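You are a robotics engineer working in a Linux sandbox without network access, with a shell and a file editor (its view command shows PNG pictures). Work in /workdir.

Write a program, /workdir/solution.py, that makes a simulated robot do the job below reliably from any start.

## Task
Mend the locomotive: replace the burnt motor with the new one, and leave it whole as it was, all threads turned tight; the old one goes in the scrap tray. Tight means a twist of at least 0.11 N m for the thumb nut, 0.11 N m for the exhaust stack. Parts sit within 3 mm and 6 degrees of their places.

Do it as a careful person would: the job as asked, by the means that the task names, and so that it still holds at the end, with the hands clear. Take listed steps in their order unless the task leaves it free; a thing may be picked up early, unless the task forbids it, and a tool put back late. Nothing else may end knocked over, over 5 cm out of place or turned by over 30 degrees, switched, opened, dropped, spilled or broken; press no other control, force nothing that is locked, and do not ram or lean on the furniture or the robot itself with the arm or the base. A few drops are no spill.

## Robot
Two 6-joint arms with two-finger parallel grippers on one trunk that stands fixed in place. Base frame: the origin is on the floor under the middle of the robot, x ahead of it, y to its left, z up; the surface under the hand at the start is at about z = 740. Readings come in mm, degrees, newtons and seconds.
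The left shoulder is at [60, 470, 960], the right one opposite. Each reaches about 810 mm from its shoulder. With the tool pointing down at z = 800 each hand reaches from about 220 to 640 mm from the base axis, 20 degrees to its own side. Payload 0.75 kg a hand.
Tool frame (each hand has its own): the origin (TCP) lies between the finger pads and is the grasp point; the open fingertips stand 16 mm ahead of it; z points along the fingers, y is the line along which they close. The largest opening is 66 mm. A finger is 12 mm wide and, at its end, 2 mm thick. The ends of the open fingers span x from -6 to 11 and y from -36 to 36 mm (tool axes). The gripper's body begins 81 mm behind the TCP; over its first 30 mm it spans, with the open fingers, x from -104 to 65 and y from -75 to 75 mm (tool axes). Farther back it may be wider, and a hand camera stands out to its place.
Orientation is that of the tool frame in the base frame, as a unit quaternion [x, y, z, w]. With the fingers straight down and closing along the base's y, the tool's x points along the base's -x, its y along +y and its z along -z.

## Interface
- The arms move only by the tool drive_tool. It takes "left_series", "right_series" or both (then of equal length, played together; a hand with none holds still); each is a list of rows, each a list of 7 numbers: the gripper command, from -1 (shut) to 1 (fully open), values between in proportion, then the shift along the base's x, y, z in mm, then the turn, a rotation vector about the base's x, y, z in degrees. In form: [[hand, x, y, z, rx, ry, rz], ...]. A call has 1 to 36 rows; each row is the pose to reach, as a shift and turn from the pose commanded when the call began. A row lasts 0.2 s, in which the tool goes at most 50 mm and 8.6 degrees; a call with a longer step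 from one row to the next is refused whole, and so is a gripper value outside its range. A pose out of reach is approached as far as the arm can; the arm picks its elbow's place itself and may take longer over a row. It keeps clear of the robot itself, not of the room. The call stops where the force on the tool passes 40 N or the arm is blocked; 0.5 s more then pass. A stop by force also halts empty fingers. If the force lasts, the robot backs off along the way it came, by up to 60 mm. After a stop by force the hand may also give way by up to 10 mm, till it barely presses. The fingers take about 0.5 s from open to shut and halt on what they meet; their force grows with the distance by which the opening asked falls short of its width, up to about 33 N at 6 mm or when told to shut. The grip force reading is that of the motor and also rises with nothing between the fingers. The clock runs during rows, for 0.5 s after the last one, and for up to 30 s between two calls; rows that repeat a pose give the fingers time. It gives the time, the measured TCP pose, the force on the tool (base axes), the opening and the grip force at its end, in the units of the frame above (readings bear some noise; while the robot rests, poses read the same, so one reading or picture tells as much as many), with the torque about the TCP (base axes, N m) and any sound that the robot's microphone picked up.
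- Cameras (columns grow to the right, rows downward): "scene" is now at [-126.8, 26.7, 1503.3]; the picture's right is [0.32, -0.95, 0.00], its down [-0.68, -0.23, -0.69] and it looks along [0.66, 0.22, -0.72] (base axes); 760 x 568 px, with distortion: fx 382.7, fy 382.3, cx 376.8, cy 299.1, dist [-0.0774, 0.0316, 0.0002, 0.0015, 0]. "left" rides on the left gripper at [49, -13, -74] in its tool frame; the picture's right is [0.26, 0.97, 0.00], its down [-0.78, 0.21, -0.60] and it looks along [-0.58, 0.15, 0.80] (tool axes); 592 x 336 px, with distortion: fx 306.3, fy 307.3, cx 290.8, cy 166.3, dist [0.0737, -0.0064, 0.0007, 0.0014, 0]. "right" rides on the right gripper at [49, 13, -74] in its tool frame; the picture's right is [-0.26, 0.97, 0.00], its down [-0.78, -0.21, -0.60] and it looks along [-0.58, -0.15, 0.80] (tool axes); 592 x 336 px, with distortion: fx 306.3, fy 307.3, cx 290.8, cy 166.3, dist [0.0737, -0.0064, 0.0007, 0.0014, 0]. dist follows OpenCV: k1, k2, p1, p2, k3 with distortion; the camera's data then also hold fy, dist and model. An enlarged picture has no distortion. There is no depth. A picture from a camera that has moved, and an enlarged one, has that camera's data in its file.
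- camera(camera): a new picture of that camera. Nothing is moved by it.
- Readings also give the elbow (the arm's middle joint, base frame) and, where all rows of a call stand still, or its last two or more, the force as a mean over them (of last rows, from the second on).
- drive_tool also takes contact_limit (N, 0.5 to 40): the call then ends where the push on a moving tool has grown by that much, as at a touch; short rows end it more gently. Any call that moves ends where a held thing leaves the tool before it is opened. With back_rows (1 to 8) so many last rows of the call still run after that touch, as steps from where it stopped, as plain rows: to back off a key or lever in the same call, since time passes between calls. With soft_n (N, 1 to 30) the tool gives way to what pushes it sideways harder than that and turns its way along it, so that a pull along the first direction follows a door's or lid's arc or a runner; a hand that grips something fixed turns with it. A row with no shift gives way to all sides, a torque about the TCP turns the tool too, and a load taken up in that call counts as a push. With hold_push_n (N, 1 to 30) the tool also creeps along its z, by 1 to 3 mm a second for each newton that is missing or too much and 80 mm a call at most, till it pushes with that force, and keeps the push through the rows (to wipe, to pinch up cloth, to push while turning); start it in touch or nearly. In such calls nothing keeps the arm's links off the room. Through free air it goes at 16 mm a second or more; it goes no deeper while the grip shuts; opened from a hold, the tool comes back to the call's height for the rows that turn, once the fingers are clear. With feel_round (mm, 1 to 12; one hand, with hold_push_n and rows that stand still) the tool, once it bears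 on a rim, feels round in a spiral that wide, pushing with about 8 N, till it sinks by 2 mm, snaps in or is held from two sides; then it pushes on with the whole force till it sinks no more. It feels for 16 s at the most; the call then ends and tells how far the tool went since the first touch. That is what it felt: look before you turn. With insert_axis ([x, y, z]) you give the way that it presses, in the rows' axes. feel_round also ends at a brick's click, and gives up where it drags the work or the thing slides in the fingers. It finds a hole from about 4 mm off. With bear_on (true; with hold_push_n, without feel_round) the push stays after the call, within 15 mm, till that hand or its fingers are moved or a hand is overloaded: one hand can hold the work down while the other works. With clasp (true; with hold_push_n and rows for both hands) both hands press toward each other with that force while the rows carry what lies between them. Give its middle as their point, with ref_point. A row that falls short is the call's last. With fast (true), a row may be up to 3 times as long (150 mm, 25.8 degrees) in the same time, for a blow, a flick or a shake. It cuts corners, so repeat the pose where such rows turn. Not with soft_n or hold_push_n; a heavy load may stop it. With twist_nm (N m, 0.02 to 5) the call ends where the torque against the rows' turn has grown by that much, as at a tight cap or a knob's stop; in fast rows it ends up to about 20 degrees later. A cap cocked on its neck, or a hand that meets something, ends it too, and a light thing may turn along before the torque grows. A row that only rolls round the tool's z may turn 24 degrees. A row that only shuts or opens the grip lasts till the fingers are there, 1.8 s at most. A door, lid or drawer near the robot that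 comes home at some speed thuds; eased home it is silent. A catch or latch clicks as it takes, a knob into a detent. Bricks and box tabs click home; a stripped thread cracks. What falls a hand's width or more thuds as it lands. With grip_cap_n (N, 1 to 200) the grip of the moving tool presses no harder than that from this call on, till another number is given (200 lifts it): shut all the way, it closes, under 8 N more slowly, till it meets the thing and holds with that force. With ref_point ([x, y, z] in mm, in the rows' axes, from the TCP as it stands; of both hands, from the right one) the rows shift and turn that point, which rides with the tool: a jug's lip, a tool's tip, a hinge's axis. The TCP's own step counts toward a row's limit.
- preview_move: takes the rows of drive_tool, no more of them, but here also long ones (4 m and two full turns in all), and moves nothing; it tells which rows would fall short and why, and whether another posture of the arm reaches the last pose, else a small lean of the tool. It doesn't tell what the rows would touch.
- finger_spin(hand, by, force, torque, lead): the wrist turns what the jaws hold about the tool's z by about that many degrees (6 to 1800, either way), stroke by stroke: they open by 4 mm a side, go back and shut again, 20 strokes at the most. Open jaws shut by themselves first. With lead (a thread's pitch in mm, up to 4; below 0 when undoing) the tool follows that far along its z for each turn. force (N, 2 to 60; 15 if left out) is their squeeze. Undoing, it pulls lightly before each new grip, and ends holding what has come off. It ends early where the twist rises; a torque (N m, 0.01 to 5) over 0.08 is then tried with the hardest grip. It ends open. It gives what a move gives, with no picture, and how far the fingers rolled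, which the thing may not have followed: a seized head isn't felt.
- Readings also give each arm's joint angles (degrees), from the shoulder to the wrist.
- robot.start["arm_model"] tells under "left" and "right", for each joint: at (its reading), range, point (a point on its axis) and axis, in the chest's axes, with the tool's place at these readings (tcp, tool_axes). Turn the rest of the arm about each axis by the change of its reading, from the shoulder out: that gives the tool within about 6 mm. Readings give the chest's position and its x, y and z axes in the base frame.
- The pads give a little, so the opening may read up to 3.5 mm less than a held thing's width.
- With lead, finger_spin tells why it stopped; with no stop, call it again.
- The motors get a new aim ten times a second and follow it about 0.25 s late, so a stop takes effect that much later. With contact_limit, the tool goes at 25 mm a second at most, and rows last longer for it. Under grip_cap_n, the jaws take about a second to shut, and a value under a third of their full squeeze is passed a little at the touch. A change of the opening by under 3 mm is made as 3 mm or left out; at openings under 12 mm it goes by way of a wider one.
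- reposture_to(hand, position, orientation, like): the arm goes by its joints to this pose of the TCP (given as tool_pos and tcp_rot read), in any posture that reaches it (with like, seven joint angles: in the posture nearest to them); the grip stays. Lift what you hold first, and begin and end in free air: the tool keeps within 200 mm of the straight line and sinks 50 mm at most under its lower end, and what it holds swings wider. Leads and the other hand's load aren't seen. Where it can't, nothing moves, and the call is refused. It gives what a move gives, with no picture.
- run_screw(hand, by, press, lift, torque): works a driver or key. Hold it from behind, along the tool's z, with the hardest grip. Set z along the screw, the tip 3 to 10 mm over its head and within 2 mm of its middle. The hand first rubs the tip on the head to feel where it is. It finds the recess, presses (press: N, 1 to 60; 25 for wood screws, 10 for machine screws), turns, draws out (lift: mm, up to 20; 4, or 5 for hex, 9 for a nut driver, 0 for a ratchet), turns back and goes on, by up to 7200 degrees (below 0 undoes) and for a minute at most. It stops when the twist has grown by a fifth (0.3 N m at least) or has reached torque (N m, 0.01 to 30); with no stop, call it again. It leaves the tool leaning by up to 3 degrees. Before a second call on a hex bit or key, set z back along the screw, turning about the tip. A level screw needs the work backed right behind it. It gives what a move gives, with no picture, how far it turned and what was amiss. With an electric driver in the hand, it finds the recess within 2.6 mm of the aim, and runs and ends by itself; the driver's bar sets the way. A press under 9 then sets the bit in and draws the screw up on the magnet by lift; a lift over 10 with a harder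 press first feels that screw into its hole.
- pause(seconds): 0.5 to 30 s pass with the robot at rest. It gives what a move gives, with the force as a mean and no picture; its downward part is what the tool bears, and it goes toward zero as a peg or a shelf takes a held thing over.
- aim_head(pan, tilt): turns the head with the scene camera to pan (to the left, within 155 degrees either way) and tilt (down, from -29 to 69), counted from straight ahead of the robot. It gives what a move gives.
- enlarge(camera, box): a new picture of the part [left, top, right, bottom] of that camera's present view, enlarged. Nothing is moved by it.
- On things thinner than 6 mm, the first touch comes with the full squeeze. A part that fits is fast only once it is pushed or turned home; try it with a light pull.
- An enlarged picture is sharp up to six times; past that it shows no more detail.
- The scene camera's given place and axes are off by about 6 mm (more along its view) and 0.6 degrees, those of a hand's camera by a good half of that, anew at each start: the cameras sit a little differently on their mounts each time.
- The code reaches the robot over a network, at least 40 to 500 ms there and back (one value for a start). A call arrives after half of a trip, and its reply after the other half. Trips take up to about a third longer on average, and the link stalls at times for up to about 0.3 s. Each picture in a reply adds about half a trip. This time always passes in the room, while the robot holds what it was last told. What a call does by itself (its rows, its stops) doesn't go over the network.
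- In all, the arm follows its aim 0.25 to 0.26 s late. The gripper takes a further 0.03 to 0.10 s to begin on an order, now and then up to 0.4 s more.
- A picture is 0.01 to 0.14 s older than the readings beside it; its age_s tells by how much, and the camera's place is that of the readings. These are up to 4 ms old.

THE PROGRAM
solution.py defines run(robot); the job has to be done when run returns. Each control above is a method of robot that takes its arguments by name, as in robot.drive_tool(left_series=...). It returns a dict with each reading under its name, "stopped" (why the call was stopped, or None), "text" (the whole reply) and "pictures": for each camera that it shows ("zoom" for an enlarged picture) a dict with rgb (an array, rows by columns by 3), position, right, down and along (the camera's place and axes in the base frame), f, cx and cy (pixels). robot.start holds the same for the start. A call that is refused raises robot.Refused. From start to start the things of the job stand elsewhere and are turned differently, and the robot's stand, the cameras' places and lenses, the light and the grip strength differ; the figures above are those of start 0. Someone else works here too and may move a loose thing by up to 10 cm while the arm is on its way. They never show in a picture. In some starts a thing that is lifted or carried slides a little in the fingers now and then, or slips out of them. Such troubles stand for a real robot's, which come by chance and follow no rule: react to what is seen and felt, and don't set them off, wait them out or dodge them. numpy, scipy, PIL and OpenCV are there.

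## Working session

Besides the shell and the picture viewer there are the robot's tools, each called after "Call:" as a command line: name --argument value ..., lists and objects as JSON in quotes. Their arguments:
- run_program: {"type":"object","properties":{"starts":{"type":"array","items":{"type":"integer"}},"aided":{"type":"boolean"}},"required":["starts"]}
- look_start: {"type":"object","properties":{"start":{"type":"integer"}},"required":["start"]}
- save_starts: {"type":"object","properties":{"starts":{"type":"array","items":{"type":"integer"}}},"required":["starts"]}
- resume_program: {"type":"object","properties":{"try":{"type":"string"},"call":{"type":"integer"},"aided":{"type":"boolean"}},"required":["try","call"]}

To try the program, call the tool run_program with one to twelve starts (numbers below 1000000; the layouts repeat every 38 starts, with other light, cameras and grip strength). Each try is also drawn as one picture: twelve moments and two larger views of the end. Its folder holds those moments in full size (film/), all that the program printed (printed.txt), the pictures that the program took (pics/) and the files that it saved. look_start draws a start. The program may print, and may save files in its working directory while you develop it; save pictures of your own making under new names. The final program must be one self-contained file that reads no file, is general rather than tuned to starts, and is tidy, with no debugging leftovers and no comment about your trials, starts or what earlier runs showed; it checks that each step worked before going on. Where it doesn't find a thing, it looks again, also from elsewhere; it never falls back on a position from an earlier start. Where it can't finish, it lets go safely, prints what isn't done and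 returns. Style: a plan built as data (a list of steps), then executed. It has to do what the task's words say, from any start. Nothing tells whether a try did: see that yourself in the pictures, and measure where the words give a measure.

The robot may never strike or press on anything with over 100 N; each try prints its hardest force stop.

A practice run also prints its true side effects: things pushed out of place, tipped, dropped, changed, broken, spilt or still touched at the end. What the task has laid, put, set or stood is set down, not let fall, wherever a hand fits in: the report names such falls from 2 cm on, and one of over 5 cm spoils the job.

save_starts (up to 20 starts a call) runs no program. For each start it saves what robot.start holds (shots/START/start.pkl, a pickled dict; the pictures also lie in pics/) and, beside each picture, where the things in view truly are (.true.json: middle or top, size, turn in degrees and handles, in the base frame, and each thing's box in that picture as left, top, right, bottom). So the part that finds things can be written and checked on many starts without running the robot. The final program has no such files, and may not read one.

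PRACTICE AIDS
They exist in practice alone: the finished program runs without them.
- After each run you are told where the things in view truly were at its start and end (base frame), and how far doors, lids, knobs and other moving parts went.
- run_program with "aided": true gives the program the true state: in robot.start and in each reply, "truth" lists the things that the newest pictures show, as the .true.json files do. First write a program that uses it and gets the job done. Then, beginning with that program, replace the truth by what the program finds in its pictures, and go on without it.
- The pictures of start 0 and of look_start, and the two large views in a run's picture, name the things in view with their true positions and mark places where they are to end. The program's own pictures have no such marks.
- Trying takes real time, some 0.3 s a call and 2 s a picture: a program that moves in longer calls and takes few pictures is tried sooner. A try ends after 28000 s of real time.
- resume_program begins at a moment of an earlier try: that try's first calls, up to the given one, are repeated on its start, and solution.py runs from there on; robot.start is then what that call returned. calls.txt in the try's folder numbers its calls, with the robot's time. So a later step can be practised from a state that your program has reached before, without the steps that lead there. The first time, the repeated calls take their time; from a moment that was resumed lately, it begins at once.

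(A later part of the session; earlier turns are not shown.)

```bash
cd /workdir; cat dev/job.py
```

```text
from world import *
import copy
import functools
import itertools


# ---------------------------------------------------------------- ways to move

EASY_REACH, REACH, FULL_REACH = 575.0, 585.0, 595.0         # from shoulder to wrist: to look, to carry, and at most
PITCHES = [sign * pitch for pitch in (0, 6, 12, 18, 26, 34, 42, 48, 56, 66, 78, 90, 102, 114, 132, 138, 156, 180) for sign in (1, -1)][1:-1]
FINE_LEAN, MOST_LEAN = 45.0, 60.0       # of the tool from the vertical: for fine work, and at all
GRASP_SHIFTS = ((0, 0), (0, 3), (8, 0))         # for a fallen part: toward its foot, and back along the tool
WAY_LEVEL = 930.0           # the tool's height on its way to and from rest
STROKE = 153.0              # the last joint turns a thread from this angle to its opposite
SWING = 25.0                # a leant hand starts a thread about the vertical, from this angle to its opposite
SKEW = 0.955                # the angle between the tool's z and the line from the wrist to the pads
RESISTING, TIGHT, ENOUGH = 0.1, 0.21, 0.15      # N m: a thread begins to bear; it is tight; it will do where the fingers slip
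FREE_HEIGHT = 4.5           # how far over its place a part rests on its thread's start
ATTEMPTS = 5
SEEKING = [(0, 0, 0)] * 2 + [rot((0, 0, yaw)) @ (1.1, 0, 0) for yaw in (180, 300, 60, 240, 0, 120)]        # aims round a part's place


def lattice(x, y, z, spacing):
    axes = [np.linspace(low, high, math.ceil((high - low) / spacing) + 1) for low, high in (x, y, z)]
    return np.stack(np.meshgrid(*axes), -1).reshape(-1, 3)


FINGER_POINTS = np.vstack([lattice((np.interp(z, (-70, 16), (-32, -0.5)), np.interp(z, (-70, -43, -30, 16), (27, 25, 19, 9.4))),
                                   (np.interp(z, (-30, 16), (4, 0)), np.interp(z, (-43, -30, 16), (46, 22, 2))), (z, z), 7)
                           for z in (16, 10, 4, -2, -8, -14, -20, -26, -32, -38, -44, -56, -70)])
BODY_POINTS = np.vstack([lattice((-104, 65), (-75, 75), (z, z), 14) for z in (-81, -111)] + [lattice((30, 74), (-38, 38), (-74, -56), 18)])


@functools.lru_cache
def gripper_points(*gaps):
    return np.vstack([(FINGER_POINTS + (0, gap / 2, 0)) * (1, s, 1) for s in (-1, 1) for gap in gaps] + [BODY_POINTS])


def box_distance(points, bounds):
    return np.sqrt(sum((x - np.clip(x, low, high)) ** 2 for x, low, high in zip(points.T, *bounds)))


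def rolled(grasp, angle):
    """A grasp turned about the line from the wrist to the pads."""
    return grasp @ twist(np.r_[0, 0, 0, rot((0, SKEW, 0)) @ (0, 0, angle)], PAD)


def is_leant(tool):
    return tilt_of(tool) < 177.8


@dataclass
class Move:
    name: str
    hand: Hand
    grasp: np.ndarray           # the tool's pose in the part's frame
    start: np.ndarray           # the part's poses
    end: np.ndarray
    prepares: bool = False      # whether it only makes another move possible


class Planner:
    """Chooses hands, grasps, resting places and ways."""

    def __init__(self, world):
        self.world = world
        self.care = 1.0         # scales the room that the gripper has to have

    def clearance(self, points, without=None):
        """How far each point is from the nearest thing."""
        distances = [box_distance(points, bounds) for bounds in FIXED_BOXES] + [box_distance(apply(self.world.hands[0].frame, points), TRUNK)]
        distances += [box_distance(apply(inv(T), points), bounds) for name, T in self.world.at.items() if name != without
                      for bounds in PARTS[name].walls or [PARTS[name].bounds]]
        return np.min(distances, axis=0)

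    def allows(self, hand, tool, name, room):
        """Whether the hand can open, close and lift the part at this pose; the room it needs grows from the fingertips back."""
        part = PARTS[name]
        if abs(tool[2, 1]) > 0.25 or max(hand.stretch(tool), hand.stretch(raised(tool, part.lift))) > REACH:
            return False
        try:
            postures = [hand.joints_for(raised(tool, height), False) for height in (0, max(part.lift + 40, WAY_LEVEL - tool[2, 3]))]
        except Trouble:
            return False
        if any(wrist_bend(q) < 0.3 or abs(q[5]) > 165 - 0.5 * (180 - tilt_of(tool)) for q in postures):
            return False
        points = gripper_points(part.opening, part.width - 2)
        return (self.clearance(apply(tool, points), name) > 0.01 + self.care * room * (16 - points[:, 2])).all()

    def poses_allowed(self, hand, name, grasp, places, parking=False):
        """Those poses of a part, at the first place that has any, in which the hand can hold it; the easiest first.

        For parking there has to be room to spare; otherwise the hand's camera has to look down on the work.
        """
        for room, place in itertools.product((0.14, 0.08) if parking else (0.05,), places):
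            poses = [T for T in turned(place, PARTS[name])
                     if (parking or (T @ grasp @ hand.mount)[2, 2] < -0.32) and self.allows(hand, T @ grasp, name, room)]
            if poses:
                return sorted(poses, key=lambda T: abs(hand.joints_for(T @ grasp, False)[5]))
        return []

    def grasps(self, name, source, tilt, lean=MOST_LEAN):
        """The hands and grasps that can take a part at the source and bring it to this tilt, with its pose; the most upright first."""
        part = PARTS[name]
        leans = {pitch: max(abs(abs(pitch) - angle) for angle in (tilt_of(source), tilt)) for pitch in PITCHES}
        pitches = [pitch for pitch in sorted(leans, key=leans.get) if leans[pitch] < lean]
        hands = sorted(self.world.hands, key=lambda hand: np.linalg.norm(hand.shoulder - source[:3, 3]))
        for pitch, hand, spin, (down, back) in itertools.product(pitches, hands, part.spins, GRASP_SHIFTS[:1 if upright(source) else None]):
            grasp = pose((0, 0, part.hold - down), downward(spin) @ rot((0, pitch, 0))) @ pose(-PAD - (0, 0, back))
            for start in self.poses_allowed(hand, name, grasp, [source])[:1]:
                yield hand, grasp, start

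    def deliver(self, name, grasps, places, prepares=False):
        """The move with the first of these grasps that serves at one of the places, or None."""
        for hand, grasp, start in grasps:
            for end in self.poses_allowed(hand, name, grasp, places, underside(name, places[0]) < OVER_BOARD):
                return Move(name, hand, grasp, start, end, prepares)
        return None

    def transfer(self, name, source, places, prepares=False):
        grasps = self.grasps(name, source, tilt_of(places[0]), MOST_LEAN if prepares else FINE_LEAN)
        return self.deliver(name, grasps, places, prepares)

    def into_tray(self, name, source):
        """The move of a part into the tray, standing or lying as it does now, or None."""
        floor = self.world.at["tray"] @ pose((0, 0, TRAY_FLOOR))
        return self.transfer(name, source, [floor @ T for T in resting_poses(PARTS[name]) if abs(tilt_of(T) - tilt_of(source)) < 45])

    def onto_stud(self, name, source):
        """The move of a threaded part to its place, gripped for the first stroke, or None; a leant hand holds it square in mid-stroke."""
        hand, grasp = self.screwing(name, SWING)
        grasp, yaw = (grasp, SWING) if is_leant(grasp) else (rolled(grasp, -STROKE), 0)
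        starts = self.poses_allowed(hand, name, grasp, [source])
        return Move(name, hand, grasp, starts[0], pose(PARTS[name].place, rot((0, 0, yaw)))) if starts else None

    def stopover(self, name, plan_from):
        """A move that stands a part on the board, if it can be where a plan can be made; else one that lays it ready for that; or None."""
        source, spots, rests = self.world.at[name], self.spots(name, 40), resting_poses(PARTS[name])
        righting, laying = (list(self.grasps(name, source, tilt)) for tilt in (0, 90))
        if not righting and not laying:
            return None
        stands = [T for T in rests if upright(T)][::3]
        good = list(itertools.islice((spot @ T for spot in spots for T in stands if plan_from(spot @ T)), 8))
        near = [spot for spot in spots if np.linalg.norm(spot[:2, 3] - source[:2, 3]) < 200]
        if not upright(source):
            good += [spot @ T for spot in spots[:8] + near[:8] for T in stands]
        if not good:
            return None
        lays = filter(None, (self.deliver(name, laying, [spot @ T], True) for spot in near for T in rests if abs(tilt_of(T) - 90) < 5))
        useful = (move for move in itertools.islice(lays, 40) if self.transfer(name, move.end, good, True))
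        return self.deliver(name, righting, good, True) or next(useful, None)

    def clearing(self, name):
        """The move of a loose neighbour that gives a part more room, or None."""
        middle = apply(self.world.at[name], PARTS[name].mark)

        def distance(other, T):
            return box_distance(apply(inv(T), middle), PARTS[other].bounds)

        neighbours = {other: distance(other, T) for other, T in self.world.at.items() if other in self.world.loose - {name, "tray"}}
        for other in sorted(neighbours, key=neighbours.get):
            spots = [T for T in self.spots(other) if distance(other, T) > 120] if neighbours[other] < 100 else []
            move = spots and self.transfer(other, self.world.at[other], spots, True)
            if move:
                return move
        return None

    def first_of(self, *plans):
        """The first of these plans that can be made; each comes with the care that it is made with."""
        for plan, care in plans:
            self.care = care
            result = plan()
            if result:
                return result
        raise Trouble("no hand has the room or the reach")

    def next_move(self, name, plan_from):
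        """The planned move of a part from where it is, or else one that prepares it."""
        direct = functools.partial(plan_from, self.world.at[name])
        stopover, clearing = functools.partial(self.stopover, name, plan_from), functools.partial(self.clearing, name)
        return self.first_of((direct, 1), (stopover, 1), (direct, 0.6), (stopover, 0.6), (clearing, 1), (direct, 0.2), (stopover, 0.2))

    def spots(self, name, spacing=15):
        """Places on the board for a part: the roomy ones first, and of those the near ones."""
        bounds, inward = PARTS[name].bounds, np.array([1, -1]) * PARTS[name].margin
        spots = lattice(BOARD_X + inward - bounds[:, 0], BOARD_Y + inward - bounds[:, 1], (BOARD_TOP, BOARD_TOP), spacing)
        others = [(BLOCK_BOX, 40), (CHASSIS_BOX, 60 + 0.6 * bounds[1, 2])]
        for other, T in self.world.at.items():
            if other != name and other not in self.world.fitted:
                corners = apply(T, PARTS[other].shape.corners)
                tallest = max(bounds[1, 2], corners[:, 2].max() - BOARD_TOP)
                others.append((np.array([corners.min(0), corners.max(0)]), (60 if other in ("tray", "new motor") else 30) + 0.6 * tallest))
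        room = np.min([box_distance(spots[:, :2], (area - bounds[::-1])[:, :2]) / wanted for area, wanted in others], axis=0)
        from_trunk = apply(self.world.hands[0].frame, spots)[:, 0] + bounds[0, 0] - TRUNK[1, 0]
        cost = np.linalg.norm(spots - PARTS[name].place, axis=1) + 0.5 * np.maximum(spots[:, 0], -60)
        cost += 600 * np.maximum(1 - room, 0) + 25 * np.maximum(45 - from_trunk, 0)
        poses = [pose(spots[k]) for k in np.argsort(cost) if room[k] > 0.15 and from_trunk[k] > 20]
        if not poses:
            raise Trouble(f"there is no room for the {name}")
        return poses

    def spot_for(self, hand, name, grasp):
        """The part's pose at the best spot at which this grasp can stand it, or else lay it."""
        fallen = [spot @ T for spot in self.spots(name, 40) for T in resting_poses(PARTS[name]) if not upright(T)]
        stand, lay = (functools.partial(self.poses_allowed, hand, name, grasp, places, True) for places in (self.spots(name), fallen))
        return self.first_of((stand, 1), (stand, 0.6), (stand, 0.2), (lay, 1), (lay, 0.2))[0]

    def screwing(self, name, yaw=0.0):
        """The hand for a threaded part, and its grasp in the middle of a stroke: upright, or leant as far as reach asks."""
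        part = PARTS[name]
        hand = min(self.world.hands, key=lambda hand: np.linalg.norm(hand.shoulder - part.place))
        away = part.place - hand.shoulder
        for lean in np.arange(0, 20, 0.5):
            turn = downward(math.degrees(math.atan2(away[1], away[0]))) @ rot((0, -lean - SKEW, 0))
            grasp = pose((0, 0, part.hold + 0.12 * lean), turn) @ pose(-PAD)
            tool = raised(pose(part.place, rot((0, 0, yaw))) @ grasp, part.entry + 2)
            if hand.stretch(tool) < min(EASY_REACH + 3 + 1.3 * lean, FULL_REACH):
                return hand, grasp
        raise Trouble(f"no hand reaches the {name}")

    def way(self, hand, T):
        """The corners of a low way to T that goes up, across and down, clear of everything and within the joints' ranges."""
        points = gripper_points(hand.gap)
        if self.world.held:
            _, name, grip = self.world.held
            points = np.vstack([points, apply(grip, lattice(*PARTS[name].bounds.T, 12))])
        start = hand.pose
        usual = min(max(start[2, 3], T[2, 3]), WAY_LEVEL)
        for room, level in itertools.product((12, 4), (*np.arange(usual, 1150, 15), *np.arange(usual - 15, 800, -15))):
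            up, over = (raised(end, max(0, level - end[2, 3])) for end in (start, T))
            try:
                path = hand.line(hand.joints_for(up), over, 18)
            except Trouble:
                continue
            if all(self.clearance(apply(hand.pose_at(q), points)).min() > room for q in path):
                return [corner for corner, end in ((up, start), (over, T)) if corner[2, 3] > end[2, 3] + 2] + [T]
        raise Trouble("there is no clear way")

    def viewpoint(self, hand, T, target):
        """The pose at or beside T from which the camera tells best where the target on the locomotive is."""
        view, rated = copy.copy(hand.last_view), []
        for shift in lattice((-65, 65), (-65, 65), (0, 0), 65):
            tool = pose(shift) @ T
            things = self.world.things(hand, tool)
            view.pose = tool @ hand.mount
            points, normal, _, _ = outline(view, list(things.values()), [k for k, name in enumerate(things) if name in self.world.loco], 10)
            J = jacobian(view, points, normal, target) if len(points) else np.zeros((0, 6))
            doubt = math.sqrt(np.trace(np.linalg.inv(J.T @ J / 9 + np.eye(6) / 9)[:3, :3]))
            rated.append((doubt + 0.003 * np.linalg.norm(shift) + 0.2 * max(0, hand.stretch(tool) - REACH), tool))
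        return min(rated, key=lambda r: r[0])[1]


# ---------------------------------------------------------------- the work

class Mender:
    """The steps of the job. Each of them can be taken up again from wherever it broke off."""
< truncated lines 257-305 >
...t(hand.pose, raised(T @ grasp, over))
            if np.linalg.norm(miss[:2]) < 4 and np.linalg.norm(miss[3:]) < 1.2:
                break
            hand.move(raised(T @ grasp, over))
        world.at[name] = T
        goal = apply(T @ grasp, PAD)
        hand.ease(goal + (0, 0, over - 8), PAD, 1.0, 0.1)
        hand.plumb(goal, PAD, 7)
        hand.ease(goal, PAD, 1.0, 0.5)
        hand.set_gap(0)
        if not -4 < hand.gap - part.width < 1.5:
            raise Trouble(f"the fingers did not close on the {name}")

    def pick_up(self, hand, name):
        """Lift a gripped part straight up, till it is clear."""
        world, start = self.world, hand.pose
        height = PARTS[name].lift if world.on_chassis(name) else 25
        world.held = hand, name, inv(start) @ world.forget(name)
        world.fitted.discard(name)
        hand.plumb(apply(start, PAD) + (0, 0, 16), PAD, 6)
        hand.move(raised(start, height), 12)

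    def release(self, T):
        """Let go of the held part, which rests at T, and rise clear of it."""
        hand, name, _ = self.world.held
        self.world.held, self.world.at[name] = None, T
        self.withdraw(hand, name)

    def withdraw(self, hand, name):
        hand.restate()
        hand.set_gap(PARTS[name].opening)
        top = apply(self.world.at[name], PARTS[name].shape.corners)[:, 2].max()
        hand.move(raised(hand.pose, top - apply(hand.pose, PAD)[2] + 26), 10)

    def fetch(self, name, plan_from):
        """Pick up a part as planned from where it is, if need be after moves that prepare this; returns its planned end pose."""
        for _ in range(5):
            move = self.planner.next_move(name, plan_from)
            self.take(move.hand, move.name, move.start, move.grasp)
            self.pick_up(move.hand, move.name)
            if not move.prepares:
                return move.end
            self.set_down(move.end)
            self.rest()
            self.world.survey()
        raise Trouble(f"the {name} does not lie right for any hand")

    def set_down(self, T, onto=None):
        """Stand the held part at T, on the board or on a loose thing."""
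        world = self.world
        hand, name, grip = world.held
        self.travel(hand, raised(T @ inv(grip), 30))
        view = hand.view()
        world.sight_held(view)
        if onto:
            world.sight_loose(hand, view, onto, world.at[onto])
        grip = world.held[2]
        hand.move(raised(T @ inv(grip), 7), 8)
        for leeway in (6, 15):      # a part that has slid in the fingers touches down early
            hand.press(3)
            if (hand.pose @ grip)[2, 3] < T[2, 3] + leeway:
                return self.release(T)
        raise Trouble(f"the {name} does not come down")

    def hover(self, T, height, within):
        """Hold the part at this height over its place, where its pose is T."""
        for _ in range(3):
            hand, _, grip = self.world.held
            hand.move(raised(T @ inv(grip), height), 12)
            self.world.sight_over_place()
            miss = offset(hand.pose @ self.world.held[2], T)
            if np.linalg.norm(miss[:2]) < within and np.linalg.norm(miss[3:5]) < 1.8 and abs(miss[5]) < 0.3 * within:
                return

    def seat(self, T):
        """Bring the held part down onto its place, where its pose is T."""
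        world = self.world
        hand, name, grip = world.held
        part = PARTS[name]
        key = apply(T, part.key)
        home = key + (0, 0, FREE_HEIGHT if part.thread else 0)
        beside = pose(part.berth) @ T
        self.travel(hand, self.planner.viewpoint(hand, raised(beside @ inv(grip), part.lift), key))
        world.sight_held(world.take_bearings(hand))
        self.hover(beside, part.lift, 4)
        for aside in SEEKING:
            self.hover(beside, part.entry + 10, 2.5)
            point = apply(world.held[2], part.key)
            hand.ease(key + aside + (0, 0, part.entry + 5), point, 0.35, 0.1)
            hand.plumb(home + aside + (0, 0, 1), point, 3.5)
            hand.press(4)
            miss = apply(hand.pose, point) - home
            if miss[2] < 2.8 and np.linalg.norm(miss[:2]) < 4:
                return
            hand.restate()
            hand.plumb(key + (*miss[:2], part.entry + 8), point)
        raise Trouble(f"the {name} does not go home")

    # ---- threads

    def stroke(self, hand, name, angle, **options):
        """Turn the gripped part about its thread, as far as the last joint allows; positive angles tighten."""
        start = hand.rolled
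        end = np.clip(start + angle, -STROKE - 5, STROKE + 5)
        try:
            hand.roll(np.add(PARTS[name].place, (0, 0, PARTS[name].hold)), end - start, 17, **options)
        finally:
            self.undone[name] = max(0, self.undone[name] + start - hand.rolled)

    def grip_thread(self, hand, name, grasp, angle):
        """Take a threaded part on its stud, rolled by this angle from the middle of the stroke."""
        part = PARTS[name]
        self.take(hand, name, raised(pose(part.place), 3.0 * min(1, self.undone[name] / part.thread)), rolled(grasp, angle))

    def regrip(self, hand, name, grasp, angle):
        """Let go, roll back over the part and take it anew."""
        self.withdraw(hand, name)
        hand.roll(apply(hand.pose, PAD), angle - hand.rolled, 24)
        self.grip_thread(hand, name, grasp, angle)

    def unscrew(self, hand, name, grasp):
        """Turn a threaded part till it is free of its stud; the last stroke begins where the thread still holds."""
        part = PARTS[name]
        self.grip_thread(hand, name, grasp, STROKE)
        for _ in range(16):
            remaining = part.thread - self.undone[name]
            self.stroke(hand, name, -min(2 * STROKE, remaining if remaining > 40 else math.inf))
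            if self.undone[name] > part.thread + 1.6 * STROKE and self.comes_off(hand, name):
                self.undone[name] = part.thread
                return
            self.regrip(hand, name, grasp, STROKE)
        raise Trouble(f"the {name} does not come off")

    def comes_off(self, hand, name):
        """Lift a little: whether the gripped part leaves the chassis behind. If not, it is set back."""
        start, grip = apply(hand.pose, PAD), inv(hand.pose) @ raised(pose(PARTS[name].place), FREE_HEIGHT)
        hand.plumb(start + (0, 0, 6), PAD, 3)
        try:
            if self.world.height_over_place(hand, name, grip) > FREE_HEIGHT + 2.5:
                self.world.at[name] = hand.pose @ grip
                return True
        except Trouble as trouble:
            print(f"Unsure whether the {name} is free: {trouble}.")
        hand.plumb(start, PAD, 3.5)
        return False

    def start_thread(self, hand, name):
        """Bring a threaded part onto its stud. A leant hand would cock it in a stroke, so it first turns it about the vertical."""
        part, world = PARTS[name], self.world
        end = self.fetch(name, lambda source: self.planner.onto_stud(name, source))
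        self.seat(end)
        world.held, world.at[name], self.undone[name] = None, pose(part.place), part.thread
        world.fitted.add(name)
        if rotvec(end)[2] > 1:
            hand.swivel(np.array(part.place), -2 * SWING)
            self.undone[name] -= 2 * SWING

    def tighten(self, hand, name, grasp):
        """Turn a threaded part on; whether it came tight."""
        running = [0.12]
        for _ in range(13):
            self.stroke(hand, name, 2 * STROKE, twist_nm=RESISTING)
            resists = hand.stopped or hand.torque > np.median(running) + RESISTING
            if not resists:
                running.append(hand.torque)
            self.regrip(hand, name, grasp, -STROKE)
            if resists:
                torque = self.nip_up(hand, name, np.median(running))
                if torque > ENOUGH:
                    print(f"The {name} took a twist of {torque:.2f} N m.")
                    return True
                self.regrip(hand, name, grasp, -STROKE)
        return False

    def nip_up(self, hand, name, running):
        """Turn on in small steps till the thread is tight; returns the greatest twist, less that of free running."""
        peak = 0.0
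        for step in range(16):
            self.stroke(hand, name, 4 if step < 3 else 8)
            torque = hand.torque - running
            peak = max(peak, torque)
            if peak > TIGHT or (peak > ENOUGH and torque < peak - 0.08) or (step > 5 and peak < 0.5 * RESISTING):
                break
        return peak

    # ---- the steps

    def get_ready(self, _):
        for hand in self.busy_hands():
            hand.move(self.rest_pose(hand))
            hand.restate()
        self.world.find_loco()
        self.world.survey(PARTS)
        for hand in self.hands:
            hand.set_gap(OPEN_GAP)
            self.go_to_look(hand, -150, 210, 900, 0)
            self.world.calibrate(hand)
            self.orient(hand)

    def set_aside(self, name):
        if not self.world.on_chassis(name):
            return
        spots = self.planner.spots(name)
        if name in self.undone and name in self.world.fitted:
            hand, grasp = self.planner.screwing(name)
            end = self.planner.spot_for(hand, name, rolled(grasp, -STROKE))
            self.unscrew(hand, name, grasp)
            self.pick_up(hand, name)
        else:
            end = self.fetch(name, lambda source: self.planner.transfer(name, source, spots))
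        self.set_down(end)

    def scrap(self, name):
        if "tray" not in self.world.at:
            self.look_for("tray")
        if name not in self.world.scrapped:
            self.set_down(self.fetch(name, lambda source: self.planner.into_tray(name, source)), "tray")
            self.rest()
        if not self.world.check_scrapped(name):
            raise Trouble(f"the {name} is not seen in the tray")

    def put_on(self, name):
        if name not in self.world.fitted:
            end = self.fetch(name, lambda source: self.planner.transfer(name, source, [pose(PARTS[name].place)]))
            self.seat(end)
            self.release(end)
            self.rest()
        if not self.world.check_fitted(name):
            raise Trouble(f"the {name} is not seen in its place")

    def screw_on(self, name):
        part, world = PARTS[name], self.world
        hand, grasp = self.planner.screwing(name)
        if name in world.fitted:
            self.grip_thread(hand, name, grasp, -STROKE)
        else:
            self.start_thread(hand, name)
        tight = self.tighten(hand, name, grasp)
        self.withdraw(hand, name)
        world.at[name] = pose(part.place)
        self.rest()
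        if not tight or self.undone[name] > 0.2 * part.thread:
            self.set_aside(name)
            raise Trouble(f"the {name} does not screw home")

    # ---- when things go wrong

    def look_for(self, name):
        """Search with the hands' cameras for a part that the scene camera does not show."""
        for hand in self.hands:
            for x, y, yaw in ((-150, 60, 0), (-60, 120, 90), (-150, 240, 0), (-60, 330, -90)):
                self.go_to_look(hand, x, y, 990, yaw)
                hand.set_gap(OPEN_GAP)
                if self.world.search([hand.view()], name, hand):
                    return self.rest()
            self.rest()
        self.world.last_tiles[name] = None
        raise Trouble(f"the {name} is not to be found")

    def free_hands(self, name):
        """Stand a held part on the board, open the fingers and bring the hands to rest."""
        world = self.world
        if world.held and world.held[0].holds:
            hand, held, grip = world.held
            hand.move(raised(hand.pose, PARTS[held].lift), 8)
            if "tray" not in world.at:
                world.survey(["tray"])
            self.set_down(self.planner.spot_for(hand, held, inv(grip)))
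        world.held = None
        for hand in self.busy_hands():
            hand.set_gap(PARTS[name].opening if name in PARTS else OPEN_GAP)
            hand.move(raised(hand.pose, 50), 12)
        self.rest()

    def recover(self, name, thoroughly):
        """Free the hands, and see anew where the part and all else is; to be thorough, also where the hands are."""
        world = self.world
        self.free_hands(name)
        if name not in PARTS:
            return
        world.fitted.discard(name)
        world.survey(PARTS)
        if name not in world.at and not (name == "burnt motor" and world.check_scrapped(name)):
            self.look_for(name)
        if name in self.undone and world.off_place(name) < 7:
            world.at[name] = pose(PARTS[name].place)
            world.fitted.add(name)
        elif name not in world.scrapped and world.off_place(name) < 4:
            world.check_fitted(name)
        for hand in self.hands if thoroughly else ():
            self.orient(hand)

    def perform(self, action, name):
        """Do a step; after a trouble, sort things out and try again."""
        for attempt in range(ATTEMPTS):
            try:
                if attempt or (name in self.world.loose and name not in self.world.at):
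                    self.recover(name, attempt > 1)
                action(self, name)
                self.rest()
                return self.world.survey()
            except Exception as trouble:        # a refusal of the robot, or a fit that breaks down, is met in the same way
                print(f"Trouble with the {name}: {trouble}.")
        raise Trouble(f"giving up on the {name}")

    def let_go(self, name):
        """Leave things safe: put down what is held, if need be where it is, and take the hands away."""
        for _ in range(2):
            try:
                return self.free_hands(name)
            except Exception as trouble:
                print(f"Trouble in letting go: {trouble}.")
                if self.world.held:
                    hand, self.world.held = self.world.held[0], None
                    hand.lower_till_touch()


PLAN = [
    (Mender.get_ready, "locomotive"),
    (Mender.set_aside, "cab"),
    (Mender.set_aside, "stack"),
    (Mender.set_aside, "bonnet"),
    (Mender.set_aside, "rear nut"),
    (Mender.set_aside, "front nut"),
    (Mender.set_aside, "ballast"),
    (Mender.scrap, "burnt motor"),
    (Mender.put_on, "new motor"),
    (Mender.put_on, "ballast"),
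    (Mender.screw_on, "front nut"),
    (Mender.screw_on, "rear nut"),
    (Mender.put_on, "bonnet"),
    (Mender.screw_on, "stack"),
    (Mender.put_on, "cab"),
]


def run(robot):
    mender = Mender(robot)
    for index, (action, name) in enumerate(PLAN):
        try:
            mender.perform(action, name)
        except Trouble:
            mender.let_go(name)
            print("Not done:", "; ".join(f"{action.__name__.replace('_', ' ')}: {name}" for action, name in PLAN[index:]))
            return
    print("The motor is replaced and the locomotive is whole again.")
```

Call:
run_program --starts '[29,67,105,143,181,38,76]' --aided true

```text
start 29: the program ran to its end; ended at 1188 s after 772 calls; force stops 0; side effects: none; picture: runs/060_start29/film.png
truly, at the start (base frame, mm): new motor middle [471.0, 348.0, 774.0], turned -18.0 degrees; engine bonnet middle [485.0, 77.0, 825.0], turned -90.0 degrees; locomotive cab middle [485.0, 173.0, 846.0], turned -90.0 degrees; exhaust stack middle [485.0, 19.0, 872.0], turned -90.0 degrees; scrap tray top [535.0, -185.0, 756.0], turned 90.0 degrees; locomotive chassis middle [485.0, 105.0, 814.0], turned -90.0 degrees; locomotive project board middle [450.0, 105.0, 760.0], turned -90.0 degrees; scrap tray middle [535.0, -185.0, 763.0], turned -90.0 degrees
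truly, at the end (base frame, mm): new motor middle [471.0, 348.0, 774.0], turned -18.0 degrees; engine bonnet middle [485.0, 76.0, 825.0], turned -90.0 degrees; locomotive cab middle [347.0, 322.0, 804.0], turned -90.0 degrees; exhaust stack middle [346.0, 13.0, 768.0], turned -95.0 degrees; scrap tray top [535.0, -185.0, 756.0], turned 90.0 degrees; duster middle [580.0, 663.0, 757.0], its own corners [[600.0, 675.0, 741.0], [648.0, 733.0, 741.0], [575.0, 715.0, 743.0], [554.0, 560.0, 742.0]], 33% lying open; green t-shirt middle [651.0, -497.0, 776.0], its own corners (two of the hem, then the upper outer ends) [[731.0, -500.0, 743.0], [656.0, -519.0, 741.0], [633.0, -397.0, 741.0], [711.0, -568.0, 743.0]], the middle of its top edge [558.0, -443.0, 742.0], 17% lying open

start 67: the program ran to its end; ended at 865 s after 567 calls; force stops 0; side effects: none; picture: runs/060_start67/film.png
truly, at the start (base frame, mm): new motor middle [471.0, 348.0, 774.0], turned -18.0 degrees; engine bonnet middle [485.0, 77.0, 825.0], turned -90.0 degrees; locomotive cab middle [485.0, 173.0, 846.0], turned -90.0 degrees; exhaust stack middle [485.0, 19.0, 872.0], turned -90.0 degrees; scrap tray top [535.0, -185.0, 756.0], turned 90.0 degrees; locomotive chassis middle [485.0, 105.0, 814.0], turned -90.0 degrees; locomotive project board middle [450.0, 105.0, 760.0], turned -90.0 degrees; scrap tray middle [535.0, -185.0, 763.0], turned -90.0 degrees
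truly, at the end (base frame, mm): new motor middle [471.0, 348.0, 774.0], turned -18.0 degrees; engine bonnet middle [485.0, 76.0, 825.0], turned -90.0 degrees; locomotive cab middle [350.0, 322.0, 804.0], turned -90.0 degrees; exhaust stack middle [349.0, 10.0, 768.0], turned 38.0 degrees; scrap tray top [535.0, -185.0, 756.0], turned 90.0 degrees; duster middle [580.0, 663.0, 757.0], its own corners [[600.0, 675.0, 741.0], [648.0, 733.0, 741.0], [575.0, 715.0, 743.0], [554.0, 560.0, 742.0]], 33% lying open; green t-shirt middle [651.0, -497.0, 776.0], its own corners (two of the hem, then the upper outer ends) [[731.0, -500.0, 743.0], [656.0, -519.0, 741.0], [633.0, -397.0, 741.0], [711.0, -568.0, 743.0]], the middle of its top edge [558.0, -443.0, 742.0], 17% lying open

start 105: the program ran to its end; ended at 855 s after 578 calls; force stops 0; side effects: none; picture: runs/060_start105/film.png
truly, at the start (base frame, mm): new motor middle [471.0, 348.0, 774.0], turned -18.0 degrees; engine bonnet middle [485.0, 77.0, 825.0], turned -90.0 degrees; locomotive cab middle [485.0, 173.0, 846.0], turned -90.0 degrees; exhaust stack middle [485.0, 19.0, 872.0], turned -90.0 degrees; scrap tray top [535.0, -185.0, 756.0], turned 90.0 degrees; locomotive chassis middle [485.0, 105.0, 814.0], turned -90.0 degrees; scrap tray middle [535.0, -185.0, 763.0], turned -90.0 degrees; locomotive project board middle [450.0, 105.0, 760.0], turned -90.0 degrees
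truly, at the end (base frame, mm): new motor middle [471.0, 348.0, 774.0], turned -18.0 degrees; engine bonnet middle [486.0, 76.0, 825.0], turned -90.0 degrees; locomotive cab middle [348.0, 322.0, 804.0], turned -90.0 degrees; exhaust stack middle [350.0, 7.0, 768.0], turned 128.0 degrees; scrap tray top [535.0, -185.0, 756.0], turned 90.0 degrees; duster middle [580.0, 663.0, 757.0], its own corners [[600.0, 675.0, 741.0], [648.0, 733.0, 741.0], [575.0, 715.0, 743.0], [554.0, 560.0, 742.0]], 33% lying open; green t-shirt middle [651.0, -497.0, 776.0], its own corners (two of the hem, then the upper outer ends) [[731.0, -500.0, 743.0], [656.0, -519.0, 741.0], [633.0, -397.0, 741.0], [711.0, -568.0, 743.0]], the middle of its top edge [558.0, -443.0, 742.0], 17% lying open

start 143: the program ran to its end; ended at 346 s after 230 calls; force stops 0; side effects: none; picture: runs/060_start143/film.png
truly, at the start (base frame, mm): new motor middle [471.0, 348.0, 774.0], turned -18.0 degrees; engine bonnet middle [485.0, 77.0, 825.0], turned -90.0 degrees; locomotive cab middle [485.0, 173.0, 846.0], turned -90.0 degrees; exhaust stack middle [485.0, 19.0, 872.0], turned -90.0 degrees; scrap tray top [535.0, -185.0, 756.0], turned 90.0 degrees; locomotive chassis middle [485.0, 105.0, 814.0], turned -90.0 degrees; locomotive project board middle [450.0, 105.0, 760.0], turned -90.0 degrees; scrap tray middle [535.0, -185.0, 763.0], turned -90.0 degrees
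truly, at the end (base frame, mm): new motor middle [471.0, 348.0, 774.0], turned -18.0 degrees; engine bonnet middle [485.0, 76.0, 827.0], turned -90.0 degrees; locomotive cab middle [348.0, 320.0, 804.0], turned -90.0 degrees; exhaust stack middle [350.0, 10.0, 768.0], turned 145.0 degrees; scrap tray top [535.0, -185.0, 756.0], turned 90.0 degrees; duster middle [580.0, 663.0, 757.0], its own corners [[600.0, 675.0, 741.0], [648.0, 733.0, 741.0], [575.0, 715.0, 743.0], [554.0, 560.0, 742.0]], 33% lying open; green t-shirt middle [651.0, -497.0, 776.0], its own corners (two of the hem, then the upper outer ends) [[731.0, -500.0, 743.0], [656.0, -519.0, 741.0], [633.0, -397.0, 741.0], [711.0, -568.0, 743.0]], the middle of its top edge [558.0, -443.0, 742.0], 17% lying open

start 181: the program ran to its end; ended at 885 s after 625 calls; force stops 0; side effects: none; picture: runs/060_start181/film.png
truly, at the start (base frame, mm): new motor middle [471.0, 348.0, 774.0], turned -18.0 degrees; engine bonnet middle [485.0, 77.0, 825.0], turned -90.0 degrees; locomotive cab middle [485.0, 173.0, 846.0], turned -90.0 degrees; exhaust stack middle [485.0, 19.0, 872.0], turned -90.0 degrees; scrap tray top [535.0, -185.0, 756.0], turned 90.0 degrees; locomotive chassis middle [485.0, 105.0, 814.0], turned -90.0 degrees; locomotive project board middle [450.0, 105.0, 760.0], turned -90.0 degrees; scrap tray middle [535.0, -185.0, 763.0], turned -90.0 degrees
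truly, at the end (base frame, mm): new motor middle [471.0, 348.0, 774.0], turned -18.0 degrees; engine bonnet middle [485.0, 76.0, 825.0], turned -90.0 degrees; locomotive cab middle [352.0, 321.0, 804.0], turned -90.0 degrees; exhaust stack middle [344.0, 13.0, 768.0], turned 83.0 degrees; scrap tray top [535.0, -185.0, 756.0], turned 90.0 degrees; duster middle [580.0, 663.0, 757.0], its own corners [[599.0, 675.0, 741.0], [648.0, 733.0, 741.0], [575.0, 715.0, 743.0], [554.0, 561.0, 742.0]], 33% lying open; green t-shirt middle [652.0, -496.0, 776.0], its own corners (two of the hem, then the upper outer ends) [[731.0, -500.0, 743.0], [656.0, -519.0, 741.0], [633.0, -397.0, 741.0], [711.0, -567.0, 743.0]], the middle of its top edge [558.0, -443.0, 742.0], 17% lying open

start 38: the program ran to its end; ended at 1065 s after 684 calls; force stops 0; side effects: none; picture: runs/060_start38/film.png
truly, at the start (base frame, mm): new motor middle [433.0, 360.0, 774.0], turned -34.0 degrees; engine bonnet middle [435.0, 77.0, 825.0], turned -90.0 degrees; locomotive cab middle [435.0, 173.0, 846.0], turned -90.0 degrees; exhaust stack middle [435.0, 19.0, 872.0], turned -90.0 degrees; scrap tray top [485.0, -185.0, 756.0], turned 90.0 degrees; locomotive chassis middle [435.0, 105.0, 814.0], turned -90.0 degrees; locomotive project board middle [400.0, 105.0, 760.0], turned -90.0 degrees; scrap tray middle [485.0, -185.0, 763.0], turned -90.0 degrees; locomotive leaflet middle [705.0, 76.0, 873.0], turned -89.0 degrees
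truly, at the end (base frame, mm): new motor middle [433.0, 360.0, 774.0], turned -34.0 degrees; engine bonnet middle [435.0, 77.0, 825.0], turned -90.0 degrees; locomotive cab middle [298.0, 336.0, 804.0], turned -90.0 degrees; exhaust stack middle [435.0, 19.0, 872.0], turned -167.0 degrees; scrap tray top [485.0, -185.0, 756.0], turned 90.0 degrees; green t-shirt middle [602.0, -496.0, 776.0], its own corners (two of the hem, then the upper outer ends) [[681.0, -500.0, 743.0], [606.0, -519.0, 741.0], [583.0, -397.0, 741.0], [661.0, -568.0, 743.0]], the middle of its top edge [508.0, -443.0, 742.0], 17% lying open; duster middle [530.0, 663.0, 757.0], its own corners [[549.0, 675.0, 741.0], [598.0, 733.0, 741.0], [525.0, 715.0, 743.0], [504.0, 561.0, 742.0]], 33% lying open

start 76: the program ran to its end; ended at 1146 s after 746 calls; force stops 0; side effects: none; picture: runs/060_start76/film.png
truly, at the start (base frame, mm): new motor middle [433.0, 360.0, 774.0], turned -34.0 degrees; engine bonnet middle [435.0, 77.0, 825.0], turned -90.0 degrees; locomotive cab middle [435.0, 173.0, 846.0], turned -90.0 degrees; exhaust stack middle [435.0, 19.0, 872.0], turned -90.0 degrees; scrap tray top [485.0, -185.0, 756.0], turned 90.0 degrees; scrap tray middle [485.0, -185.0, 763.0], turned -90.0 degrees; locomotive chassis middle [435.0, 105.0, 814.0], turned -90.0 degrees; locomotive project board middle [400.0, 105.0, 760.0], turned -90.0 degrees; locomotive leaflet middle [705.0, 75.0, 873.0], turned -89.0 degrees
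truly, at the end (base frame, mm): new motor middle [433.0, 360.0, 774.0], turned -34.0 degrees; engine bonnet middle [435.0, 77.0, 825.0], turned -90.0 degrees; locomotive cab middle [297.0, 335.0, 804.0], turned -88.0 degrees; exhaust stack middle [435.0, 19.0, 872.0], turned 105.0 degrees; scrap tray top [485.0, -185.0, 756.0], turned 90.0 degrees; green t-shirt middle [601.0, -497.0, 776.0], its own corners (two of the hem, then the upper outer ends) [[681.0, -500.0, 743.0], [606.0, -519.0, 741.0], [583.0, -397.0, 741.0], [661.0, -568.0, 743.0]], the middle of its top edge [508.0, -443.0, 742.0], 17% lying open; duster middle [530.0, 663.0, 757.0], its own corners [[550.0, 675.0, 741.0], [598.0, 733.0, 741.0], [525.0, 715.0, 743.0], [504.0, 560.0, 742.0]], 33% lying open
```

```bash
cd /workdir; for s in 29 67 105 143 181 38 76; do echo == $s; grep -E "CYCLE|RESULT|END|Trouble|TRUTH" runs/060_start$s/out.txt | cut -c1-230; done
```

```text
== 29
CYCLE 0 swing 0.5
   TRUTH seated stack [  1. -87. 875.] y174 t1 pad [  1.  -87.  870.1] tilt [  9.4 -10.2] M 0.09
   TRUTH stroke stack [ -3. -84. 877.] y-7 t2 pad [ -0.4 -85.9 871.7] tilt [ 7.8 -8.6] M 0.05
   TRUTH stroke stack [ -6. -88. 875.] y140 t4 pad [ -6.1 -87.4 872.7] tilt [ 7.3 -7.9] M 0.05
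   TRUTH free stack [  0. -86. 874.] y140 t0 pad [ -7.5 -86.5 916.1] tilt [ 6.9 -7.7] M -0.03
RESULT swing 0.5 JAM after 353.7085495921431
CYCLE 1 swing 15
   TRUTH seated stack [  1. -87. 875.] y9 t1 pad [  1.9 -87.3 873.2] tilt [10.8 -7.2] M -0.11
   TRUTH swivelled stack [  1. -87. 875.] y-21 t0 pad [  1.4 -87.  873.4] tilt [  6.  -11.8] M 0.08
   TRUTH stroke stack [  0. -85. 877.] y171 t1 pad [  0.5 -85.2 874. ] tilt [  4. -10.] M 0.04
   TRUTH stroke stack [  1. -84. 877.] y177 t2 pad [  0.2 -83.1 875.1] tilt [ 7.5 -7.5] M 0.03
   TRUTH stroke stack [ -8. -89. 874.] y140 t5 pad [ -9.2 -89.2 873.4] tilt [ 7.4 -8. ] M -0.00
   TRUTH free stack [  0. -86. 874.] y141 t0 pad [ -9.2 -90.  914.9] tilt [ 7.5 -8.3] M -0.02
RESULT swing 15 JAM after 511.02272841653576
!! 514 Trouble with the stack: the hand is held off its aim.
!! 537 Trouble with the stack: stopped in row 15 (left hand): the held thing left the tool; the commanded pose is now the measured one.
RESULT trouble giving up on the stack
CYCLE 2 swing 30
   TRUTH seated stack [  1. -86. 875.] y105 t0 pad [  1.  -86.9 873.5] tilt [13.9 -4.3] M -0.06
   TRUTH swivelled stack [  0. -86. 875.] y45 t0 pad [ -0.3 -87.  873.8] tilt [  3.2 -14.1] M 0.06
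   TRUTH stroke stack [  0. -82. 878.] y-108 t2 pad [  0.9 -84.2 875.6] tilt [  1.9 -12.1] M 0.05
   TRUTH stroke stack [  1. -85. 875.] y-98 t1 pad [  0.7 -85.5 872.7] tilt [ 4.9 -6.5] M 0.06
   TRUTH stroke stack [ -5. -87. 875.] y48 t3 pad [ -6.4 -87.4 872.7] tilt [ 6.9 -9.1] M 0.02
   TRUTH free stack [  0. -87. 874.] y47 t0 pad [ -7.5 -87.  915.5] tilt [ 6.6 -9. ] M -0.04
RESULT swing 30 JAM after 685.8785443821481
== 67
CYCLE 0 swing 15
RESULT trouble the stack is not where it was
CYCLE 1 swing 30
   TRUTH seated stack [  1. -87. 875.] y123 t1 pad [  0.  -86.9 872.1] tilt [14.9 -4.6] M -0.09
   TRUTH swivelled stack [  1. -87. 875.] y64 t0 pad [  0.1 -85.4 872.2] tilt [  3.4 -15. ] M 0.07
   TRUTH stroke stack [ -4. -87. 875.] y30 t3 pad [ -3.8 -86.1 871.4] tilt [  1.5 -15.3] M 0.08
   TRUTH free stack [  0. -87. 875.] y30 t0 pad [ -4.1 -83.9 913.7] tilt [  1.3 -14.7] M -0.13
RESULT swing 30 JAM after 94.31599030368511
CYCLE 2 swing 0.5
   TRUTH seated stack [  1. -88. 875.] y-67 t1 pad [ -1.2 -86.6 871.6] tilt [ 7.  -6.6] M -0.13
   TRUTH stroke stack [ -1. -86. 875.] y121 t0 pad [  0.1 -86.6 871.6] tilt [ 5.9 -4.9] M 0.09
   TRUTH stroke stack [  1. -82. 879.] y122 t2 pad [  2.2 -81.4 876.8] tilt [ 7.  -7.9] M 0.09
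   TRUTH stroke stack [ -9. -89. 874.] y98 t6 pad [ -9.4 -89.4 875. ] tilt [ 7.7 -8.1] M -0.03
   TRUTH free stack [  0. -86. 874.] y98 t0 pad [ -8.4 -90.6 916.5] tilt [ 7.9 -8.4] M -0.04
RESULT swing 0.5 JAM after 487.23124223810146
== 105
CYCLE 0 swing 30
   TRUTH seated stack [  0. -87. 875.] y68 t0 pad [  0.9 -86.6 871.9] tilt [13.9 -4.8] M -0.14
   TRUTH swivelled stack [  0. -88. 874.] y8 t1 pad [  1.  -88.2 871.2] tilt [  3.  -14.6] M 0.06
   TRUTH stroke stack [ -7. -89. 875.] y-35 t4 pad [ -6.1 -89.1 870.5] tilt [  0.7 -14.8] M 0.07
   TRUTH free stack [  0. -86. 875.] y-36 t0 pad [ -5.3 -86.4 914.4] tilt [  0.5 -14.4] M -0.11
RESULT swing 30 JAM after 99.0715489583356
CYCLE 1 swing 0.5
   TRUTH seated stack [  1. -87. 875.] y-148 t0 pad [  1.6 -88.7 871.5] tilt [ 9.3 -9.5] M -0.04
   TRUTH stroke stack [ -7. -89. 875.] y161 t4 pad [ -6.9 -91.4 870.8] tilt [  6.8 -10.4] M 0.06
   TRUTH free stack [  1. -86. 875.] y161 t0 pad [ -6.8 -90.6 914.4] tilt [  6.8 -10.1] M -0.08
RESULT swing 0.5 JAM after 45.040760762756236
CYCLE 2 swing 15
   TRUTH seated stack [  1. -87. 875.] y11 t1 pad [  0.1 -87.5 870.8] tilt [11.6 -8.2] M 0.04
   TRUTH swivelled stack [  1. -87. 875.] y-19 t0 pad [ -0.6 -87.2 870.9] tilt [  6.4 -13.1] M 0.06
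   TRUTH stroke stack [ -1. -84. 877.] y171 t1 pad [  0.2 -85.4 871.3] tilt [  5.2 -10.9] M 0.00
   TRUTH stroke stack [-10. -89. 875.] y143 t6 pad [ -9.  -85.8 868.5] tilt [ 6.7 -6.8] M 0.03
   TRUTH free stack [  1. -86. 875.] y144 t0 pad [ -8.8 -85.9 915.5] tilt [ 6.7 -6.9] M -0.03
RESULT swing 15 JAM after 199.83289607392885
== 143
!! 227 Trouble with the stack: the board is not where it was.
!! 230 Trouble with the stack: the board is not where it was.
    raise Trouble(f"giving up on the {name}")
arm.Trouble: giving up on the stack
== 181
!! 195 Trouble with the stack: stopped in row 6 (left hand): the held thing left the tool; the commanded pose is now the measured one.
CYCLE 0 swing 15
   TRUTH seated stack [  1. -87. 875.] y-68 t0 pad [  1.9 -87.1 871.8] tilt [12.  -8.2] M -0.05
   TRUTH swivelled stack [  1. -87. 875.] y-98 t0 pad [  1.5 -87.6 871.9] tilt [  6.1 -13.2] M 0.02
   TRUTH stroke stack [ -7. -89. 875.] y-143 t4 pad [ -6.3 -89.9 870.6] tilt [  3.3 -13.5] M 0.06
   TRUTH free stack [  0. -86. 875.] y-143 t0 pad [ -6.1 -88.9 913.9] tilt [  3.4 -13.2] M -0.10
RESULT swing 15 JAM after 76.78309557308944
CYCLE 1 swing 30
   TRUTH seated stack [  1. -87. 875.] y119 t0 pad [ -0.2 -86.  869.9] tilt [15.  -4.3] M -0.10
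   TRUTH swivelled stack [  1. -91. 873.] y59 t2 pad [  0.8 -88.3 868. ] tilt [  4.1 -15.6] M 0.07
   TRUTH stroke stack [ -8. -91. 874.] y20 t5 pad [ -5.8 -88.1 868.2] tilt [  1.4 -15.7] M 0.12
   TRUTH free stack [ -1. -86. 875.] y20 t0 pad [ -6.6 -86.7 912.4] tilt [  1.4 -15.4] M -0.11
RESULT swing 30 JAM after 98.9709204365231
CYCLE 2 swing 0.5
   TRUTH seated stack [  1. -89. 874.] y-58 t1 pad [  1.5 -89.3 871.4] tilt [ 10.2 -10.4] M -0.10
   TRUTH stroke stack [ -7. -91. 874.] y-102 t5 pad [ -6.  -91.7 870.3] tilt [  8.1 -11.1] M 0.00
   TRUTH free stack [  0. -86. 875.] y-104 t0 pad [ -7.1 -89.5 912.9] tilt [  7.9 -10.9] M 0.02
RESULT swing 0.5 JAM after 40.39696492286498
== 38
CYCLE 0 swing 15
   TRUTH seated stack [  1. -87. 875.] y-35 t0 pad [  0.8 -87.3 871.5] tilt [ 4.8 -3.8] M 0.08
   TRUTH swivelled stack [  0. -86. 875.] y-65 t0 pad [ -0.3 -87.  871.6] tilt [ 2.2 -5.6] M 0.07
   TRUTH stroke stack [  1. -86. 875.] y141 t0 pad [ -0.4 -85.8 870.8] tilt [ 0.9 -3.8] M 0.08
   TRUTH stroke stack [  0. -85. 875.] y175 t0 pad [ -0.9 -85.5 871.3] tilt [ 2.8 -4.2] M 0.09
   TRUTH stroke stack [ -1. -85. 875.] y-137 t1 pad [ -1.2 -85.2 870.4] tilt [ 1.9 -2.6] M 0.08
   TRUTH free stack [  0. -86. 874.] y-137 t0 pad [ -0.8 -84.  915.8] tilt [ 1.9 -2.4] M -0.09
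RESULT swing 15 runs after 785.8121533995093
CYCLE 1 swing 30
   TRUTH seated stack [  1. -86. 875.] y113 t0 pad [  2.2 -87.6 871.9] tilt [ 5.3 -2.9] M 0.06
   TRUTH swivelled stack [  0. -86. 875.] y53 t0 pad [ -0.  -88.8 871.6] tilt [ 0.3 -6.1] M 0.07
   TRUTH stroke stack [ -1. -86. 875.] y-81 t0 pad [ -1.7 -86.1 870.5] tilt [-1.1 -3.7] M 0.08
   TRUTH stroke stack [  0. -84. 876.] y-46 t1 pad [  0.4 -84.5 872.4] tilt [ 2.6 -3.5] M 0.10
   TRUTH stroke stack [ -1. -85. 875.] y-3 t1 pad [ -0.3 -85.1 869.8] tilt [ 2.4 -3.1] M 0.09
   TRUTH free stack [ -1. -86. 874.] y-3 t0 pad [  0.5 -85.2 915.7] tilt [ 2.5 -3. ] M -0.00
RESULT swing 30 runs after 798.5250116556178
CYCLE 2 swing 0.5
   TRUTH seated stack [  1. -88. 875.] y-141 t1 pad [  1.9 -88.2 870.1] tilt [ 3.6 -3.9] M 0.07
   TRUTH stroke stack [  0. -86. 875.] y49 t0 pad [  0.4 -86.2 869.2] tilt [ 1.3 -2.2] M 0.12
   TRUTH stroke stack [ -3. -85. 876.] y84 t1 pad [ -2.6 -85.  873.3] tilt [ 2.7 -4. ] M 0.12
   TRUTH stroke stack [ -1. -85. 875.] y129 t1 pad [ -0.2 -85.  872.6] tilt [ 3. -4.] M 0.11
   TRUTH free stack [  0. -86. 874.] y129 t0 pad [  0.5 -85.2 919.6] tilt [ 3.2 -4. ] M -0.07
RESULT swing 0.5 runs after 771.3245555892006
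   TRUTH end stack [  0. -86. 872.] y-167 t0 pad [-102.7  397.2 1052.2] tilt [0.7 0.1] M 0.02
END undone 212.92040473941017
== 76
CYCLE 0 swing 30
   TRUTH seated stack [  1. -86. 875.] y-99 t0 pad [ -0.8 -86.9 871. ] tilt [ 7.6 -3.1] M 0.02
   TRUTH swivelled stack [  0. -89. 874.] y-156 t1 pad [ -0.1 -88.2 869.2] tilt [ 1.2 -8.6] M 0.06
   TRUTH stroke stack [ -2. -86. 875.] y64 t1 pad [ -0.4 -87.8 869.8] tilt [ 0.7 -6.6] M 0.05
   TRUTH stroke stack [  0. -84. 876.] y97 t1 pad [ -0.  -84.7 872.3] tilt [ 2.9 -4. ] M 0.08
   TRUTH stroke stack [ -1. -85. 875.] y129 t1 pad [ -1.3 -84.7 869.8] tilt [ 2.5 -3.4] M 0.10
   TRUTH free stack [  0. -86. 874.] y129 t0 pad [ -0.4 -84.  916.3] tilt [ 2.5 -3.1] M -0.11
RESULT swing 30 runs after 797.8210506338141
CYCLE 1 swing 0.5
   TRUTH seated stack [  0. -86. 875.] y-3 t0 pad [ -0.4 -85.6 881.6] tilt [ 3.8 -4. ] M 0.12
   TRUTH stroke stack [ -2. -85. 876.] y-168 t1 pad [  0.3 -87.6 882.8] tilt [ 2.9 -3.2] M 0.06
   TRUTH stroke stack [  0. -86. 875.] y-137 t0 pad [ -0.3 -86.8 872.6] tilt [ 2.8 -3.7] M 0.06
   TRUTH stroke stack [ -1. -84. 876.] y-91 t1 pad [ -0.5 -83.9 871. ] tilt [ 1.5 -2.5] M 0.06
   TRUTH free stack [  0. -86. 874.] y-91 t0 pad [ -0.9 -82.5 918.5] tilt [ 1.6 -2.4] M -0.11
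RESULT swing 0.5 runs after 771.6511007328979
CYCLE 2 swing 15
   TRUTH seated stack [  0. -87. 875.] y130 t0 pad [ -0.2 -87.1 872. ] tilt [ 6.  -4.6] M 0.10
   TRUTH swivelled stack [  0. -89. 874.] y99 t1 pad [  0.2 -88.9 870.7] tilt [ 2.9 -7.2] M 0.06
   TRUTH stroke stack [ -3. -86. 875.] y-58 t2 pad [ -1.7 -87.4 871.1] tilt [ 1.7 -4.9] M 0.07
   TRUTH stroke stack [  0. -86. 874.] y-7 t0 pad [ -0.3 -86.1 871.9] tilt [ 1.6 -2.9] M 0.09
   TRUTH stroke stack [  0. -84. 876.] y40 t1 pad [ -0.4 -84.3 872.2] tilt [ 3. -4.] M 0.13
   TRUTH free stack [  0. -86. 874.] y41 t0 pad [ -0.1 -84.2 917. ] tilt [ 3. -4.] M -0.07
RESULT swing 15 runs after 783.5146466713701
   TRUTH end stack [  0. -86. 872.] y105 t0 pad [-111.2  376.  1051.5] tilt [0.7 0.1] M 0.03
END undone 200.2082306250677
```

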